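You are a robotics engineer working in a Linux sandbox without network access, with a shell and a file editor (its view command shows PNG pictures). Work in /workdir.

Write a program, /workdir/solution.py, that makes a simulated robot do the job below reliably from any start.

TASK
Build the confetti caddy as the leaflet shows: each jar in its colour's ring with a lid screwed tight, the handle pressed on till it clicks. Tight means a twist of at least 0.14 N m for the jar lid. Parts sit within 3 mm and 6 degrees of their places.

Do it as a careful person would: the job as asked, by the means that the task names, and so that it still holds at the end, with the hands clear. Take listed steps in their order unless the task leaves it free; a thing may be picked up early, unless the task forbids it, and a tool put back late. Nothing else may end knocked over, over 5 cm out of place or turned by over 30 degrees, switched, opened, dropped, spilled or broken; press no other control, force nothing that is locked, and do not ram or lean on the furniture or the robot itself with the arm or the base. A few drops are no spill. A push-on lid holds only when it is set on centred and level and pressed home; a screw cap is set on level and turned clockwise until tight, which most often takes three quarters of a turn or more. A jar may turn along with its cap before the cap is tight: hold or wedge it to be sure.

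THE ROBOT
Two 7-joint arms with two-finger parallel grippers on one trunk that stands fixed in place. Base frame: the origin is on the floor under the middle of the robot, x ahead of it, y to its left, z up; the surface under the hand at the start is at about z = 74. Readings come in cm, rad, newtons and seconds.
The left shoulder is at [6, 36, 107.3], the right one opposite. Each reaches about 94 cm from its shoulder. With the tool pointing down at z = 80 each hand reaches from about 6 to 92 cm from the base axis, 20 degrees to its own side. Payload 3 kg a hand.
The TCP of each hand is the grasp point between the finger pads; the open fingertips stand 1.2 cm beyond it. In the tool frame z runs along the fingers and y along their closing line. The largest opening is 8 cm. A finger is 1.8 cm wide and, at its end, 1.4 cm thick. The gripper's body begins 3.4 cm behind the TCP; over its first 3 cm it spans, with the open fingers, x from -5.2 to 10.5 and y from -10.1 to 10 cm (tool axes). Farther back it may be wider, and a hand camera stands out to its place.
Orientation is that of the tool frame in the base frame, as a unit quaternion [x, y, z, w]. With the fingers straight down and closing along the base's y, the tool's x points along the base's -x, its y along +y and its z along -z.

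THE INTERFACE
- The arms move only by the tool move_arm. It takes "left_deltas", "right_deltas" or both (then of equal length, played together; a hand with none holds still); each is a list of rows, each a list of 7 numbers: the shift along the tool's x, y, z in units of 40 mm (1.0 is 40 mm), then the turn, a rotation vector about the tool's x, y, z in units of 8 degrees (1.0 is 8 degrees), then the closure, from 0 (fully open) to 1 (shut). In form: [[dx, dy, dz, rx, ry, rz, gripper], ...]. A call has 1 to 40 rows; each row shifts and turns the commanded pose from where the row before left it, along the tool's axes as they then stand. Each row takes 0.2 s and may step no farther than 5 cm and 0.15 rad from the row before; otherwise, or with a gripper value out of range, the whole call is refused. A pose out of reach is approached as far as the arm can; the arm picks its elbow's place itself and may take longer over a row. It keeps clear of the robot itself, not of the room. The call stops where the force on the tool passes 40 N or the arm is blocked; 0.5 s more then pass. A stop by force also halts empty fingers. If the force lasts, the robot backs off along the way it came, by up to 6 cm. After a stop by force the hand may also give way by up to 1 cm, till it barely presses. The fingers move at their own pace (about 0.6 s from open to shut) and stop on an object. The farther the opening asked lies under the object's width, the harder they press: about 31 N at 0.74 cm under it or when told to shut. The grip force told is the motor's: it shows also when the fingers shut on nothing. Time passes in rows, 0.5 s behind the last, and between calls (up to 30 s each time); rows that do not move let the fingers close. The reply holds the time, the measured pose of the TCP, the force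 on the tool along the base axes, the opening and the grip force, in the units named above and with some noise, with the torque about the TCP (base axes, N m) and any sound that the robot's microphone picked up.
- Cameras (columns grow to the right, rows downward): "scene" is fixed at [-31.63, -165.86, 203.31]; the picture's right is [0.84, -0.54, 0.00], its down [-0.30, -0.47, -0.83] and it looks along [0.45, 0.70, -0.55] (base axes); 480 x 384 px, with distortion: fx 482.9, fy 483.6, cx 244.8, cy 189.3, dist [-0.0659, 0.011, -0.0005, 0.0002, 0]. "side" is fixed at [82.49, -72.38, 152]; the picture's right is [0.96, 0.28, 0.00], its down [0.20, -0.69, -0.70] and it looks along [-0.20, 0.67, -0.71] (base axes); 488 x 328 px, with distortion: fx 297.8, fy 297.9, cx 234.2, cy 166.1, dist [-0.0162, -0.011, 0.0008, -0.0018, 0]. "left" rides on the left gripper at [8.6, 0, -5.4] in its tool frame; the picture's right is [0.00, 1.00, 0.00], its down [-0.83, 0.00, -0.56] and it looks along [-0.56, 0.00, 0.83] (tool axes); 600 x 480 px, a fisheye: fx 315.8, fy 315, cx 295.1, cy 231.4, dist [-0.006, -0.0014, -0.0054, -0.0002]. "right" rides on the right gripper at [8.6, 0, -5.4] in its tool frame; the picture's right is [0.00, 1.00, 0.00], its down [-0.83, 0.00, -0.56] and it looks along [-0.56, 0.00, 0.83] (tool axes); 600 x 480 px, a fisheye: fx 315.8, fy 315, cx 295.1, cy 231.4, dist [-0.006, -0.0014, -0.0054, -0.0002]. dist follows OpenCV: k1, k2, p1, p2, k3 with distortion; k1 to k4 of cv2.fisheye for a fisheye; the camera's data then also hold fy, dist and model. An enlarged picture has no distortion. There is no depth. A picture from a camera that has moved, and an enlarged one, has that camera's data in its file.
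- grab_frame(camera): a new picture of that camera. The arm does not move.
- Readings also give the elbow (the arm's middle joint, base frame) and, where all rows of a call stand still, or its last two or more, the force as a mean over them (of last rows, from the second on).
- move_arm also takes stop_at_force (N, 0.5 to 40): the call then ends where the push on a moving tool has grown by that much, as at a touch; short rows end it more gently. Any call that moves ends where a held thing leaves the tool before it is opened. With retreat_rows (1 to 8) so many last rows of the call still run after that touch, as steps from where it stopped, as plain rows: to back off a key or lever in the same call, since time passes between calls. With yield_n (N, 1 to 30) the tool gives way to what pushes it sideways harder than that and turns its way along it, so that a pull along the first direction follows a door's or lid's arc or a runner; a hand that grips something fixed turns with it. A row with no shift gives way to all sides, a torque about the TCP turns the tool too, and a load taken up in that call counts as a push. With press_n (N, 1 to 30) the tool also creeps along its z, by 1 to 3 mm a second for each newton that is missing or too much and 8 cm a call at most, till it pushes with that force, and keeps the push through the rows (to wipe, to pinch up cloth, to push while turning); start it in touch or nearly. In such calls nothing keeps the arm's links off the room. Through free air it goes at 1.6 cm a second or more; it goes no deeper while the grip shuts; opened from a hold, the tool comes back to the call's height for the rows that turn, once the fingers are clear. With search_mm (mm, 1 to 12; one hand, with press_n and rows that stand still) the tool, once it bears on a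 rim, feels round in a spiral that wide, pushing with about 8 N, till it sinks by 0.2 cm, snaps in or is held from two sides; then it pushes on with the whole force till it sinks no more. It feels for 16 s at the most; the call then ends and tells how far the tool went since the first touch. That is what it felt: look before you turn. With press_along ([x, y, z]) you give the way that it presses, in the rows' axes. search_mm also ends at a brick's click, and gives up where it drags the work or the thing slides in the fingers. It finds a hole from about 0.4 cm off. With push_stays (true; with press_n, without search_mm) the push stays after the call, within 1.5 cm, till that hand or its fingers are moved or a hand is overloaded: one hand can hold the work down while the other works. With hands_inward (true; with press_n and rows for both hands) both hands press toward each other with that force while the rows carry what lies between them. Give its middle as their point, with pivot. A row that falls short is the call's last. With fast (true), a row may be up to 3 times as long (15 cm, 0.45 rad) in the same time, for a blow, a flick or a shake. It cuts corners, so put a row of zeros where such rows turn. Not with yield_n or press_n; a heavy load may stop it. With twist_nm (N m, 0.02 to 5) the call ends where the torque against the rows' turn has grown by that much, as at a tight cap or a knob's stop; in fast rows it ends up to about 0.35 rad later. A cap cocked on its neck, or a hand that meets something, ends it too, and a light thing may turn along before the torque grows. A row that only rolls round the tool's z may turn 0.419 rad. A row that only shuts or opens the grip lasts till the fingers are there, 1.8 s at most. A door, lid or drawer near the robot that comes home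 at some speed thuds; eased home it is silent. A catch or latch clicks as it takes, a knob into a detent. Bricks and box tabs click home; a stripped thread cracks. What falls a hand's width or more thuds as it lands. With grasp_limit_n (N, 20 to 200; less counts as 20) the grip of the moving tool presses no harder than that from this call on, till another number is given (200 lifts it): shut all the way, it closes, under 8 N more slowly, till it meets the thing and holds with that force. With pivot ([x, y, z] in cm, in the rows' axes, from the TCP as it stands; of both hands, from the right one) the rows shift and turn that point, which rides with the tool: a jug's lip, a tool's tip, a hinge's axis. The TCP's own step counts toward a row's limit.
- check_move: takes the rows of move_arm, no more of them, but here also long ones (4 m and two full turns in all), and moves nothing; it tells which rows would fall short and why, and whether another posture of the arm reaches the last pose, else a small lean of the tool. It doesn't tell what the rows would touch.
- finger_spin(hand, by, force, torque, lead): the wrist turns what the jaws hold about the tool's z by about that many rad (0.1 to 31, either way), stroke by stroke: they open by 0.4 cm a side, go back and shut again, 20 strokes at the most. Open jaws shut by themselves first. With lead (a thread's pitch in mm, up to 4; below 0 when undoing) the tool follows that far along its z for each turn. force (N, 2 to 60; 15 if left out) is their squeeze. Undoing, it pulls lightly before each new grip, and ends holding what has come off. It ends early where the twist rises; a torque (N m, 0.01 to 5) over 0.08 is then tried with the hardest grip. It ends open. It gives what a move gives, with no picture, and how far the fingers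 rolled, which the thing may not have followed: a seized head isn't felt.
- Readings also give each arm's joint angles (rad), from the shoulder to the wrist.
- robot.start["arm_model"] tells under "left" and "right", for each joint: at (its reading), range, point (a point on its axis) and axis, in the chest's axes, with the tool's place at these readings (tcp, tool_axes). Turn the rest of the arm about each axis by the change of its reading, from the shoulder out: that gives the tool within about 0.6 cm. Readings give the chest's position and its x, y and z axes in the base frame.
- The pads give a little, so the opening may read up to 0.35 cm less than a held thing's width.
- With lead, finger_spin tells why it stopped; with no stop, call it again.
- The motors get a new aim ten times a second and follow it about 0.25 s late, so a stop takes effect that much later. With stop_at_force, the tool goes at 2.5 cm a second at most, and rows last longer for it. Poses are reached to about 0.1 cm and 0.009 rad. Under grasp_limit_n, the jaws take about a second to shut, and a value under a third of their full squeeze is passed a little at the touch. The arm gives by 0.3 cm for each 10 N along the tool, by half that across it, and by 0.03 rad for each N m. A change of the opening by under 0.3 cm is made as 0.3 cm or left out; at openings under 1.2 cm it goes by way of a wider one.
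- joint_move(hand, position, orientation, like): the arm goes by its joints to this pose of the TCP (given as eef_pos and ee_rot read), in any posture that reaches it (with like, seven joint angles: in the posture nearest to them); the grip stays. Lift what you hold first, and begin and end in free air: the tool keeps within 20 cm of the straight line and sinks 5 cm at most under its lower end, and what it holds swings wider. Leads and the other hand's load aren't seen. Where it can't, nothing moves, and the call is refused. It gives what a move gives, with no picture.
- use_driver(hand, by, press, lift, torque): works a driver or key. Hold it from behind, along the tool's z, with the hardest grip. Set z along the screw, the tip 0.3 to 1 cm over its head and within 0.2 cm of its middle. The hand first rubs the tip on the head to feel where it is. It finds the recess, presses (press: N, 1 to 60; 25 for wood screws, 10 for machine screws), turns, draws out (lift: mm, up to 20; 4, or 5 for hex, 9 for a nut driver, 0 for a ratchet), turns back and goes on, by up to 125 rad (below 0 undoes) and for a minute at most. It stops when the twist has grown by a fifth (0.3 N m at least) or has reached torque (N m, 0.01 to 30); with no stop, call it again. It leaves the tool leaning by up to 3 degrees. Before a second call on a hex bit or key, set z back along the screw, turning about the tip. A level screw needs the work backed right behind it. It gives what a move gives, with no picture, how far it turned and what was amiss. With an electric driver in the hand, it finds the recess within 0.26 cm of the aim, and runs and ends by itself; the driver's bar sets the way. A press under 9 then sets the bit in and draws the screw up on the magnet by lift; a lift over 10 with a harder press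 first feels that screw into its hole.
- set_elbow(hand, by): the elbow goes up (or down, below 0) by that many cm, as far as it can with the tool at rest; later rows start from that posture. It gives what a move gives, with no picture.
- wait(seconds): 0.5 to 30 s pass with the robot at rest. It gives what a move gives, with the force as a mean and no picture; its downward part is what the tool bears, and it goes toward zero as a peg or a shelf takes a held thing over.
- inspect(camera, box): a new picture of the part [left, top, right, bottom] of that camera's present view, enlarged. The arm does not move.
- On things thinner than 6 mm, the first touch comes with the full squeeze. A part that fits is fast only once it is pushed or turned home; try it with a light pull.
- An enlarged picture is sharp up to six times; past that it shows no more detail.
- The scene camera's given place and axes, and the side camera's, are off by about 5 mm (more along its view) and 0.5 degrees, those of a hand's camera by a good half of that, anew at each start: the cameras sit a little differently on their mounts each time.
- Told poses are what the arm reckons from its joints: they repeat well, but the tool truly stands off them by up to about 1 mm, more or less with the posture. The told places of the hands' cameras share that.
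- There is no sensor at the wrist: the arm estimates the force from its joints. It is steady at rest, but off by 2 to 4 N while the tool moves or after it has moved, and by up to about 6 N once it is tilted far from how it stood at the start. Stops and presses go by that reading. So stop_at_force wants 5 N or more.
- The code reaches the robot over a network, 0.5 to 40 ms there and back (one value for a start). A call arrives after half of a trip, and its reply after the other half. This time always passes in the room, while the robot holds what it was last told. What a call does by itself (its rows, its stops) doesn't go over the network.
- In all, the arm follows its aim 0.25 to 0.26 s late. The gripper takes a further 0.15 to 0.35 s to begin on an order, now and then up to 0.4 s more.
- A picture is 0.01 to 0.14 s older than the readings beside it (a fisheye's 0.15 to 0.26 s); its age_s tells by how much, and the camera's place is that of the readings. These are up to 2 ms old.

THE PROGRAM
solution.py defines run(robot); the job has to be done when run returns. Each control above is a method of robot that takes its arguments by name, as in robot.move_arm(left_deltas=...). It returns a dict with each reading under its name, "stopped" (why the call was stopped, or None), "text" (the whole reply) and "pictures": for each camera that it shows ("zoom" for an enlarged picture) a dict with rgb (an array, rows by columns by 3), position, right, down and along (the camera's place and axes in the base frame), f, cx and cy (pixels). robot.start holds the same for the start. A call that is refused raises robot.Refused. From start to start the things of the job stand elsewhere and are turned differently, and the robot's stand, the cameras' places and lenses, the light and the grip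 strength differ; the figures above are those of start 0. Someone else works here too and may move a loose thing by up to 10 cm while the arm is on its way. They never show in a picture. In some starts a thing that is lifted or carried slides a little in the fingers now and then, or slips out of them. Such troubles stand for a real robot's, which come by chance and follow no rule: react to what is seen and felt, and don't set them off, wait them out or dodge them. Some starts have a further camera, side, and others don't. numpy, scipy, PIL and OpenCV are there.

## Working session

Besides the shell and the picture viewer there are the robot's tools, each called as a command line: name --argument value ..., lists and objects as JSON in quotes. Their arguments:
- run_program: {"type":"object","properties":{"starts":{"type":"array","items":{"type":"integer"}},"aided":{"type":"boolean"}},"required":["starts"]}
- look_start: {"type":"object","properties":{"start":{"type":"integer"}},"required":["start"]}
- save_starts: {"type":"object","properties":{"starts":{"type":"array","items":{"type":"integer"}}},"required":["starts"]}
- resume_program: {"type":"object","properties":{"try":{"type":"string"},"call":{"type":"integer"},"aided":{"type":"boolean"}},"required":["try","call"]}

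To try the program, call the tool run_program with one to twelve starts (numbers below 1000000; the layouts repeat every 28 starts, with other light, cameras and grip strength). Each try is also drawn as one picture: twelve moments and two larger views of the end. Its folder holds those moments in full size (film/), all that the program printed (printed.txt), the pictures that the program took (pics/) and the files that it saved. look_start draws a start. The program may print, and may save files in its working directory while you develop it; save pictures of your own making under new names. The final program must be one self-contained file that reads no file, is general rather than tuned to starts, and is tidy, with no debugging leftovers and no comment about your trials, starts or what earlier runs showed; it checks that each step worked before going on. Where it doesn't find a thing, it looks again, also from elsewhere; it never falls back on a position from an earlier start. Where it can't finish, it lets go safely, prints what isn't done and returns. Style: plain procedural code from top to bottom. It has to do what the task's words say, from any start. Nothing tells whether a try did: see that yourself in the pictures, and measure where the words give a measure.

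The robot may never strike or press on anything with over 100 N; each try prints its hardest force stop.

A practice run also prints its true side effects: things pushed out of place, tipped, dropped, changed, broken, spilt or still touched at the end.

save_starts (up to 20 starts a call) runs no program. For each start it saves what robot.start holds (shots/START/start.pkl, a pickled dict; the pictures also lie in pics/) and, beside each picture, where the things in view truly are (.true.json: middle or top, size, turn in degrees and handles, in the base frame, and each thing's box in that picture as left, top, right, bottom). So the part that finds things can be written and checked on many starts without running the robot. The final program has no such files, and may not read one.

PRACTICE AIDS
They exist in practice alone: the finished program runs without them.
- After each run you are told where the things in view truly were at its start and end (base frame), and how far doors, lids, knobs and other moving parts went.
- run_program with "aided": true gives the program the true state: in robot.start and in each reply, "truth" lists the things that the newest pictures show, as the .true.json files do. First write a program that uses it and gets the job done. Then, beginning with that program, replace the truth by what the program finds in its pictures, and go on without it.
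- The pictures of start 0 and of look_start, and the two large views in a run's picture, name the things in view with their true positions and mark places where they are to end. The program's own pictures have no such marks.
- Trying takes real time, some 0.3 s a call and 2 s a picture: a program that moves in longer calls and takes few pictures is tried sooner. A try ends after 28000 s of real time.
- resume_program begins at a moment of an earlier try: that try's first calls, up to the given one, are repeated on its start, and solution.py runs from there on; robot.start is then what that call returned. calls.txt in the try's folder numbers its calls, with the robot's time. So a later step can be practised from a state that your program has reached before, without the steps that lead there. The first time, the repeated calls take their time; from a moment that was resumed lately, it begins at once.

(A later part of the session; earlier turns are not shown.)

resume_program --try "runs/012_start13" --call 155 --aided true

```text
start 13: the program ran to its end; ended at 338 s after 172 calls; force stops 0; side effects: caddy green is still touched; caddy lid1 is still touched; picture: runs/016_start13/film.png
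truly, at the start (base frame, cm): wooden pillar middle [55.9, 48.8, 77.5], turned -90.0 degrees; wooden pillar middle [55.9, 43.6, 77.5], turned -90.0 degrees; wooden pillar middle [55.9, 38.4, 77.5], turned -90.0 degrees; wooden pillar middle [46.6, 18.7, 77.2], turned -58.0 degrees; well plate middle [69.4, 40.0, 77.4], turned -90.0 degrees; white confetti jar middle [53.9, -12.8, 79.2], turned 132.0 degrees; gold confetti jar middle [74.3, -12.1, 79.2], turned -114.0 degrees; silver confetti jar middle [72.6, -26.9, 79.2], turned 0.0 degrees; pink confetti jar middle [64.4, -26.9, 79.2], turned 0.0 degrees; blue confetti jar middle [75.8, -5.1, 79.2], turned 131.0 degrees; green confetti jar middle [67.1, -18.7, 79.2], turned 2.0 degrees; confetti scoop middle [48.6, 42.5, 80.0], turned -90.0 degrees; picker pen middle [48.6, 48.5, 80.4], turned -90.0 degrees; jar lid middle [46.9, -8.3, 75.5], turned 170.0 degrees; jar lid middle [48.6, -18.7, 75.5], turned 90.0 degrees; jar lid middle [61.3, -19.8, 75.5], turned 22.0 degrees
truly, at the end (base frame, cm): wooden pillar middle [59.4, 21.5, 78.1], turned -11.0 degrees; wooden pillar middle [68.4, 0.9, 78.1], turned -10.0 degrees; wooden pillar middle [68.4, 20.5, 78.1], turned 63.0 degrees; wooden pillar middle [59.4, 0.0, 78.1], turned -58.0 degrees; well plate middle [63.9, 10.7, 81.0], turned -90.0 degrees; white confetti jar middle [53.9, -12.8, 79.2], turned 131.0 degrees; gold confetti jar middle [74.3, -12.1, 79.2], turned -114.0 degrees; silver confetti jar middle [72.6, -26.9, 79.2], turned 0.0 degrees; pink confetti jar middle [64.4, -26.9, 79.2], turned 0.0 degrees; blue confetti jar middle [75.8, -5.1, 79.2], turned 131.0 degrees; green confetti jar middle [58.0, 0.1, 97.0], turned -153.0 degrees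; confetti scoop middle [48.6, 42.5, 80.0], turned -90.0 degrees; picker pen middle [48.6, 48.5, 80.4], turned -90.0 degrees; jar lid middle [46.9, -8.3, 75.5], turned 170.0 degrees; jar lid middle [58.1, -0.1, 101.2], turned 101.0 degrees; jar lid middle [61.3, -19.8, 75.5], turned 22.0 degrees
free 0 mean [-0.068, -0.105, -0.804] se [0.027, 0.001, 0.182] hand 145.2 jar -30.0 [67.4, 4.4, 85.3] rel 329.0
hand 94.6 jar -43.0 [67.4, 4.4, 85.2] rel 56.0
hand 64.8 jar -49.0 [67.4, 4.4, 85.2] rel 80.0
hand 52.9 jar -60.0 [67.2, 4.4, 85.2] rel 81.0
press 8 mean [-0.132, -0.075, 8.4] se [0.032, 0.01, 0.533] hand 47.1 jar -66.0 [67.2, 4.4, 85.2] rel 81.0
hand 34.8 jar -73.0 [67.3, 4.5, 85.2] rel 86.0
press 15 mean [-0.045, -0.055, 15.01] se [0.016, 0.002, 0.262] hand 4.7 jar -103.0 [67.2, 4.5, 85.2] rel 86.0
hand -7.2 jar -111.0 [67.2, 4.6, 85.2] rel 90.0
press 22 mean [0.07, 0.028, 21.125] se [0.027, 0.017, 0.768] hand -13.0 jar -116.0 [67.2, 4.6, 85.2] rel 91.0
hand -25.1 jar -123.0 [67.2, 4.6, 85.1] rel 96.0
press 30 mean [0.046, -0.007, 30.01] se [0.023, 0.001, 0.302] hand -55.2 jar -152.0 [67.2, 4.6, 85.1] rel 97.0
([57.8, 0.0, 97.0], -151.0, 0)
l t 294.3 [57.7, 0.03, 95.45] F [-4.3, -0.4, -2.3] T [-0.17, -0.47, 0.16] w 3.7 31.2  []
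hand 159.5 jar -151.0 [57.9, 0.0, 101.1] rel 97.0 17.8
held20 0 mean [0.129, -0.155, -0.296] se [0.021, 0.021, 0.19] hand 90.0 jar -152.0 [57.9, 0.1, 101.2] rel 106.0
r t 316.7 [57.94, -0.0, 102.02] F [-4.4, 0.2, -1.5] T [-0.14, -0.18, -0.01] w 3.24 29.9  []
held31 0 mean [0.377, -0.376, 0.632] se [0.039, 0.033, 0.251] hand 25.5 jar -153.0 [58.1, -0.1, 101.2] rel 106.0
real 612.9553775787354
```

```bash
cd /workdir; ls; ls runs; cat exp/lib.py; cat tmp/geo.py
```

```text
__pycache__
exp
pics
runs
shots
solution.py
start0
tmp
003_start0
004_start0
005_start0
006_start0
007_start13
008_start13
009_start13
010_start13
011_start13
012_start13
013_start13
014_start13
015_start13
016_start13
import numpy as np, json, time
from scipy.spatial.transform import Rotation as Rot
np.set_printoptions(precision=2,suppress=True,linewidth=200)
DOWN=np.diag([-1.,1,-1])
S={}
def note(r):
    if 'left_eef_pos' in r: S['r']=r
    return r
def pose(h):
    r=S['r']; return np.array(r[h+'_eef_pos'],float),Rot.from_quat(r[h+'_ee_rot']).as_matrix()
def ori(yaw,tilt=0):
    return Rot.from_euler('z',yaw,degrees=True).as_matrix()@Rot.from_euler('y',-tilt,degrees=True).as_matrix()@DOWN
G={'left':0.,'right':0.}
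def rows_to(p0,R0,p1,R1,g,step=3.,turn=.14):
    rv=Rot.from_matrix(R0.T@R1).as_rotvec()
    n=max(1,int(np.ceil(max(np.linalg.norm(p1-p0)/step,np.linalg.norm(rv)/turn))))
    rows=[];R=R0;d=Rot.from_rotvec(rv/n).as_matrix()
    for i in range(n):
        rows.append([*(R.T@(p1-p0)/n/4),*(np.degrees(rv/n)/8),g]); R=R@d
    return [[float(x) for x in r] for r in rows]
def brief(r,h,tag=''):
    extra=[l for l in r['text'].split('\n') if not l.startswith(('stopped','left_','right_','chest','time','right joints','left joints'))]
    print(tag,'t',r['time'],r[h+'_eef_pos'],'F',r[h+'_ft_force'],'T',r[h+'_wrist_torque'],'w',r[h+'_gripper_width'],r[h+'_grasp_force'],(r['stopped'] or '')[:110],extra)
def go(h,p,R=None,step=3.,tag=None,**kw):
    p0,R0=pose(h); R=R0 if R is None else R
    rows=rows_to(p0,R0,np.array(p,float),R,G[h],step)
    for i in range(0,len(rows),40):
        r=note(S['robot'].move_arm(**{h+'_deltas':rows[i:i+40]},**kw))
        if r['stopped']: break
    if tag or r['stopped']: brief(r,h,f'{tag} -> {np.array(p)}')
    return r
def grip(h,w,tag=None,**kw):
    G[h]=float(np.clip(1-w/8,0,1))
    r=note(S['robot'].move_arm(**{h+'_deltas':[[0,0,0,0,0,0,G[h]]]},**kw))
    if tag: brief(r,h,tag)
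    return r
def still(h,n,tag,**kw):
    r=note(S['robot'].move_arm(**{h+'_deltas':[[0,0,0,0,0,0,G[h]]]*n},**kw)); brief(r,h,tag); return r
def truth(name):
    return [t for t in S['r'].get('truth') or [] if name in t['name']]
def fresh(name):
    r=S['robot'].grab_frame(camera='side')
    return [(t['centre'],t['yaw'],t['tilt']) for t in r['truth'] if name in t['name']]
def project(c,P):
    P=np.asarray(P,float)-c['position']
    x,y,z=P@c['right'],P@c['down'],P@c['along']
    r=np.hypot(x,y)+1e-12; t=np.arctan2(r,z); k=c['dist']
    td=t*(1+k[0]*t**2+k[1]*t**4+k[2]*t**6+k[3]*t**8)
    return np.array([c['f']*x/r*td+c['cx'],c['fy']*y/r*td+c['cy']])
def zoom(h,P,rad):
    p,R=pose(h); a=np.radians(34.2)
    c=dict(position=p+R@[8.6,0,-5.4],right=R@[0,1,0],down=R@[-np.cos(a),0,-np.sin(a)],along=R@[-np.sin(a),0,np.cos(a)],f=315.8,fy=315,cx=295,cy=231,dist=[0,0,0,0])
    u,v=project(c,P); s=max(50,316*rad/np.linalg.norm(np.array(P)-c['position']))
    return S['robot'].inspect(camera=h,box=[int(max(0,u-s)),int(max(0,v-s)),int(min(600,u+s)),int(min(480,v+s))])
def begin(robot):
    S['robot']=robot; S['r']=robot.start
    for h in G:
        G[h]=0. if robot.start[h+'_grasp_force']<5 and robot.start[h+'_gripper_width']>7.9 else (1. if robot.start[h+'_grasp_force']>5 else 1-robot.start[h+'_gripper_width']/8)
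import numpy as np, cv2, json, pickle
def loadpic(path):
    c=json.load(open(path[:-4]+'.json'))
    for k in ('position','right','down','along'): c[k]=np.array(c[k],float)
    c['rgb']=cv2.imread(path)[:,:,::-1].copy()
    return c
def project(c,P):
    P=np.asarray(P,float)-c['position']
    x,y,z=P@c['right'],P@c['down'],P@c['along']
    m=c.get('model'); fy=c.get('fy',c['f'])
    if m=='fisheye':
        r=np.hypot(x,y)+1e-12; t=np.arctan2(r,z); k=c['dist']
        td=t*(1+k[0]*t**2+k[1]*t**4+k[2]*t**6+k[3]*t**8)
        a,b=x/r*td,y/r*td
    else:
        a,b=x/z,y/z
        if m=='radial':
            k1,k2,p1,p2,k3=c['dist']; r2=a*a+b*b; s=1+k1*r2+k2*r2**2+k3*r2**3
            a,b=a*s+2*p1*a*b+p2*(r2+2*a*a), b*s+p1*(r2+2*b*b)+2*p2*a*b
    return np.stack([c['f']*a+c['cx'],fy*b+c['cy']],-1)
def ray(c,uv):
    uv=np.asarray(uv,float)
    a=(uv[...,0]-c['cx'])/c['f']; b=(uv[...,1]-c['cy'])/c.get('fy',c['f'])
    if c.get('model')=='fisheye':
        td=np.hypot(a,b)+1e-12; t=td.copy(); k=c['dist']
        for _ in range(8): t=td/(1+k[0]*t**2+k[1]*t**4+k[2]*t**6+k[3]*t**8)
        x,y,z=a/td*np.sin(t),b/td*np.sin(t),np.cos(t)
    else: x,y,z=a,b,np.ones_like(a)
    d=x[...,None]*c['right']+y[...,None]*c['down']+z[...,None]*c['along']
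    return d/np.linalg.norm(d,axis=-1,keepdims=True)
def onplane(c,uv,z):
    d=ray(c,uv); return c['position']+d*((z-c['position'][2])/d[...,2])[...,None]
def ortho(c,x0,x1,y0,y1,z,ppc):
    xs=x1-(np.arange(int((x1-x0)*ppc))+.5)/ppc; ys=y1-(np.arange(int((y1-y0)*ppc))+.5)/ppc
    X,Y=np.meshgrid(xs,ys,indexing='ij')
    uv=project(c,np.stack([X,Y,np.full_like(X,z)],-1)).astype(np.float32)
    return cv2.remap(c['rgb'],uv[...,0],uv[...,1],cv2.INTER_CUBIC)
def save(p,rgb): cv2.imwrite(p,np.ascontiguousarray(rgb[:,:,::-1]))
```

```bash
cd /workdir; cat tmp/list.py; cat tmp/mont.py; cat tmp/m2.py; cat tmp/me.py; ls shots/0 shots/0/pics; python3 -c "
import pickle
d=pickle.load(open('shots/0/start.pkl','rb'))
for k,v in d.items():
    if k=='pictures': print(k,{c:list(p.keys()) for c,p in v.items()})
    else: print(k,v)
"
```

```text
import json,glob,pickle
for s in range(28):
    th={}
    for f in glob.glob(f'shots/{s}/pics/*.true.json'):
        for t in json.load(open(f))['things']:
            th[(t['name'],tuple(t['centre']))]=t
    st=pickle.load(open(f'shots/{s}/start.pkl','rb'))
    print('== ',s,st['left_eef_pos'],st['right_eef_pos'],list(st['pictures']), st['pictures']['left']['rgb'].shape, st['pictures']['left']['f'],st['pictures']['left']['model'],st['chest position'])
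    print('   ','; '.join(f"{k[0].replace(' confetti jar','').replace('wooden ','').replace('jar ','')} {k[1][0]},{k[1][1]},{k[1][2]}"+(f" y{t['yaw']}" if 'jar' not in k[0] else '')+(f" T{t['tilt']}" if t['tilt'] else '') for k,t in sorted(th.items())))
import cv2,glob,sys,numpy as np,os
# usage: mont.py out cols size files...
out,cols,size=sys.argv[1],int(sys.argv[2]),int(sys.argv[3])
ims=[]
for f in sys.argv[4:]:
    im=cv2.imread(f)
    if 'pics/' in f and ('left' in f or 'right' in f or 'zoom' in f): im=cv2.rotate(im,cv2.ROTATE_180)
    s=size/max(im.shape[:2]); im=cv2.resize(im,None,fx=s,fy=s,interpolation=cv2.INTER_AREA if s<1 else cv2.INTER_CUBIC)
    c=np.zeros((size,size,3),np.uint8); c[:im.shape[0],:im.shape[1]]=im[:size,:size]
    cv2.putText(c,os.path.basename(f)[:-4],(5,18),0,0.6,(0,255,255),2); ims.append(c)
while len(ims)%cols: ims.append(ims[0]*0)
cv2.imwrite(out,np.vstack([np.hstack(ims[i:i+cols]) for i in range(0,len(ims),cols)]))
import sys; sys.path.insert(0,'tmp')
from geo import *
ims=[]
for s in range(int(sys.argv[2]),int(sys.argv[3])):
    L=loadpic(f'shots/{s}/pics/000_left.png');R=loadpic(f'shots/{s}/pics/000_right.png')
    th=json.load(open(f'shots/{s}/pics/000_left.true.json'))['things']
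    p=[t for t in th if t['name']=='well plate'][0]['centre']
    x,y=p[0]-79.4,p[1]-30
    im=np.hstack([ortho(L,x+46,x+102,y-1,y+52,74.8,7),ortho(R,x+46,x+102,y-52,y-1,74.8,7)]).copy()
    cv2.putText(im,str(s),(10,30),0,1,(255,255,0),2)
    ims.append(cv2.resize(im,(728,392)))
while len(ims)%2: ims.append(ims[0]*0)
save(sys.argv[1],np.vstack([np.hstack(ims[i:i+2]) for i in range(0,len(ims),2)]))
import sys; sys.path.insert(0,'tmp')
from geo import *
from scipy.optimize import least_squares
from scipy.ndimage import map_coordinates,gaussian_filter
def circ(c,P,r,span=0.15):
    P=np.array(P,float); im=gaussian_filter(c['rgb'].astype(float),(1,1,0))
    for it in range(5):
        a=np.linspace(0,2*np.pi,90,endpoint=False); D=np.stack([np.cos(a),np.sin(a),0*a],1)
        s=np.linspace(-span,span,61)
        uv=project(c,P+D[:,None]*(r+s)[None,:,None])
        pr=np.stack([map_coordinates(im[...,k],[uv[...,1],uv[...,0]],order=1,mode='nearest') for k in range(3)],-1)
        g=np.linalg.norm(np.gradient(pr,axis=1),axis=2); k=g.argmax(1)
        pts=P+D*(r+s[k])[:,None]
        o=least_squares(lambda x:np.hypot(pts[:,0]-x[0],pts[:,1]-x[1])-x[2],[P[0],P[1],r],loss='cauchy',f_scale=0.01)
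        P[:2]=o.x[:2]; r=o.x[2]; span=max(0.08,span*.7)
    return np.round([P[0],P[1],r,np.median(np.abs(o.fun))],3)
def bp(c,u,v,z,s=600/553): return onplane(c,np.array([599-u*s,599-v*s]),z)
d='runs/006_start0/pics/'
z=76.6
for f,items in [('012',[(390,132,2.9),(390,132,2.05),(370,405,2.9),(370,405,2.05),(252,90,.45),(200,260,.7),(172,449,.45)]),('013',[(272,128,2.9),(272,415,2.9),(272,415,2.05)]),('014',[(160,136,2.9),(178,407,2.9),(296,94,.45),(348,264,.7),(374,452,.45)])]:
    c=loadpic(d+f+'_zoom.png')
    for u,v,r in items: print(f,circ(c,bp(c,u,v,z),r,.3))
c=loadpic(d+'012_zoom.png'); print(bp(c,155,27,z),bp(c,84,528,z))
c=loadpic(d+'014_zoom.png'); print(bp(c,393,33,z),bp(c,463,530,z))
c=loadpic(d+'013_zoom.png'); print('hub',circ(c,bp(c,272,240,78.8),1.1,.2),circ(c,bp(c,272,240,78.8),.45))
print('base')
for f in ('024','029'):
  try: c=loadpic(d+f+'_zoom.png')
  except: continue
c=loadpic(d+'029_zoom.png')
for zz in (76.2,76.4):
  print(zz,[np.round(bp(c,u,v,zz,1)[:2],2).tolist() for u,v in [(218,260),(160,288),(99,323),(510,261),(513,289),(504,324),(336,288),(38,338),(539,340),(553,252),(182,251)]])
print([np.round(bp(c,u,v,74.8,1)[:2],2).tolist() for u,v in [(46,367),(535,369)]])
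c=loadpic(d+'030_zoom.png')
def onx(c,u,v,x,s=1):
    dd=ray(c,np.array([599-u*s,599-v*s])); return np.round(c['position']+dd*(x-c['position'][0])/dd[0],2)
print('post',bp(c,244,425,76.4,1),onx(c,210,123,73.4),onx(c,192,140,73.4),onx(c,230,140,73.4))
c=loadpic(d+'003_zoom.png'); s=600/553
print('pen',[onx(c,u,v,58.6,s).tolist() for u,v in [(164,55),(151,117),(198,115),(186,335),(230,335)]])
print('scoop',[onx(c,u,v,58.6,s).tolist() for u,v in [(360,85),(441,85),(365,165),(442,165),(388,195),(428,195),(392,340),(433,340)]])
print('stand',[onx(c,u,v,56.9,s).tolist() for u,v in [(127,376),(479,377),(479,428)]],[np.round(bp(c,u,v,76.8),2).tolist() for u,v in [(127,376),(479,377),(479,313)]])
c=loadpic(d+'004_zoom.png')
print('pillar',[onx(c,u,v,55.7,s).tolist() for u,v in [(266,133),(243,145),(291,145),(219,176),(313,176),(217,320),(306,320),(262,352)]])
c=loadpic(d+'005_zoom.png')
print('rack',[np.round(bp(c,u,v,75.8),2).tolist() for u,v in [(311,448),(433,448),(503,468),(492,431)]],[np.round(bp(c,u,v,74.8),2).tolist() for u,v in [(501,488),]])
print('bin',[np.round(bp(c,u,v,74),2).tolist() for u,v in [(335,278),(387,263)]],onx(c,300,170,89,s))
c=loadpic(d+'031_zoom.png')
print('jar',[onx(c,u,v,64.4).tolist() for u,v in [(200,62),(353,62),(199,72),(345,72),(198,105),(348,105),(176,120),(366,125),(165,215),(360,220),(160,410),(340,415),(157,450),(337,455)]])
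shots/0:
pics
start.pkl

shots/0/pics:
000_left.json
000_left.png
000_left.true.json
000_right.json
000_right.png
000_right.true.json
000_scene.json
000_scene.png
000_scene.true.json
000_side.json
000_side.png
000_side.true.json
stopped None
text time: 0.0
left_eef_pos: [51.92, 34.31, 107.89]
left_ee_rot: [0.0, 1.0, 0.0, 0.0]
left_ft_force: [0.0, 0.0, 0.0]
left_wrist_torque: [0.0, 0.0, 0.0]
left_gripper_width: 8.0
left_grasp_force: 0.1
left_joint angles: [0.019, -0.269, 0.017, 2.346, 0.005, 1.065, 0.031]
left_elbow: [5.5, 35.9, 139.99]
right_eef_pos: [63.5, -23.46, 105.64]
right_ee_rot: [0.0, 1.0, 0.0, 0.0]
right_ft_force: [0.0, 0.0, 0.0]
right_wrist_torque: [0.0, 0.0, 0.0]
right_gripper_width: 8.0
right_grasp_force: 0.1
right_joint angles: [0.134, 0.134, 0.082, 1.937, -0.012, 1.07, 0.223]
right_elbow: [18.2, -33.58, 137.51]
chest position: [0.0, -0.0, 107.3]
chest axes: [[1.0, 0.0004, 0.0], [-0.0004, 1.0, 0.0], [0.0, 0.0, 1.0]]
time 0.0
left_eef_pos [51.92, 34.31, 107.89]
left_ee_rot [0.0, 1.0, 0.0, 0.0]
left_ft_force [0.0, 0.0, 0.0]
left_wrist_torque [0.0, 0.0, 0.0]
left_gripper_width 8.0
left_grasp_force 0.1
left_joint angles [0.019, -0.269, 0.017, 2.346, 0.005, 1.065, 0.031]
left_elbow [5.5, 35.9, 139.99]
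right_eef_pos [63.5, -23.46, 105.64]
right_ee_rot [0.0, 1.0, 0.0, 0.0]
right_ft_force [0.0, 0.0, 0.0]
right_wrist_torque [0.0, 0.0, 0.0]
right_gripper_width 8.0
right_grasp_force 0.1
right_joint angles [0.134, 0.134, 0.082, 1.937, -0.012, 1.07, 0.223]
right_elbow [18.2, -33.58, 137.51]
chest position [0.0, -0.0, 107.3]
chest axes [[1.0, 0.0004, 0.0], [-0.0004, 1.0, 0.0], [0.0, 0.0, 1.0]]
pictures {'scene': ['position', 'right', 'down', 'along', 'f', 'cx', 'cy', 'fy', 'dist', 'model', 'age_s', 'rgb'], 'right': ['position', 'right', 'down', 'along', 'f', 'cx', 'cy', 'fy', 'dist', 'model', 'age_s', 'rgb'], 'left': ['position', 'right', 'down', 'along', 'f', 'cx', 'cy', 'fy', 'dist', 'model', 'age_s', 'rgb'], 'side': ['position', 'right', 'down', 'along', 'f', 'cx', 'cy', 'fy', 'dist', 'model', 'age_s', 'rgb']}
arm_model {'left': {'at': [0.01955, -0.26878, 0.01693, 2.3452, 0.00541, 1.06465, 0.03229], 'range': [[-2.86234, 2.86234], [-1.72788, 1.72788], [-2.86234, 2.86234], [0.10472, 3.03687], [-2.86234, 2.86234], [-0.57596, 3.12414], [-3.64774, 2.07694]], 'point': [[6.0, 36.0, 0.0], [6.0, 36.0, 0.0], [-2.39, 36.16, 30.47], [5.56, 35.87, 32.66], [43.13, 34.58, 21.27], [43.13, 34.58, 21.27], [51.93, 34.28, 10.58]], 'axis': [[0.0, 0.0, -1.0], [0.0195, 0.9998, 0.0], [0.2655, -0.0052, -0.9641], [0.0358, 0.9994, 0.0045], [-0.8744, 0.0291, 0.4844], [0.0331, 0.9995, -0.0003], [-0.0005, 0.0003, 1.0]], 'slides': [False, False, False, False, False, False, False], 'tcp': [51.93, 34.28, 0.58], 'tool_axes': [[-1.0, 0.0009, -0.0005], [0.0009, 1.0, -0.0003], [0.0005, -0.0003, -1.0]]}, 'right': {'at': [0.13526, 0.13404, 0.0829, 1.93749, -0.01239, 1.07058, 0.22323], 'range': [[-2.86234, 2.86234], [-1.72788, 1.72788], [-2.86234, 2.86234], [0.10472, 3.03687], [-2.86234, 2.86234], [-0.57596, 3.12414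], [-3.64774, 2.07694]], 'point': [[6.0, -36.0, 0.0], [6.0, -36.0, 0.0], [10.19, -35.43, 31.32], [18.17, -33.66, 30.22], [54.9, -25.42, 19.03], [54.9, -25.42, 19.03], [63.48, -23.47, 8.33]], 'axis': [[0.0, 0.0, 1.0], [-0.1348, 0.9909, 0.0], [0.1325, 0.018, 0.991], [-0.2156, 0.9764, 0.0111], [0.8556, 0.1944, -0.4797], [-0.2215, 0.9752, 0.0001], [-0.0002, 0.0001, -1.0]], 'slides': [False, False, False, False, False, False, False], 'tcp': [63.48, -23.47, -1.67], 'tool_axes': [[-1.0, -0.0002, 0.0002], [-0.0002, 1.0, 0.0001], [-0.0002, 0.0001, -1.0]]}}
```

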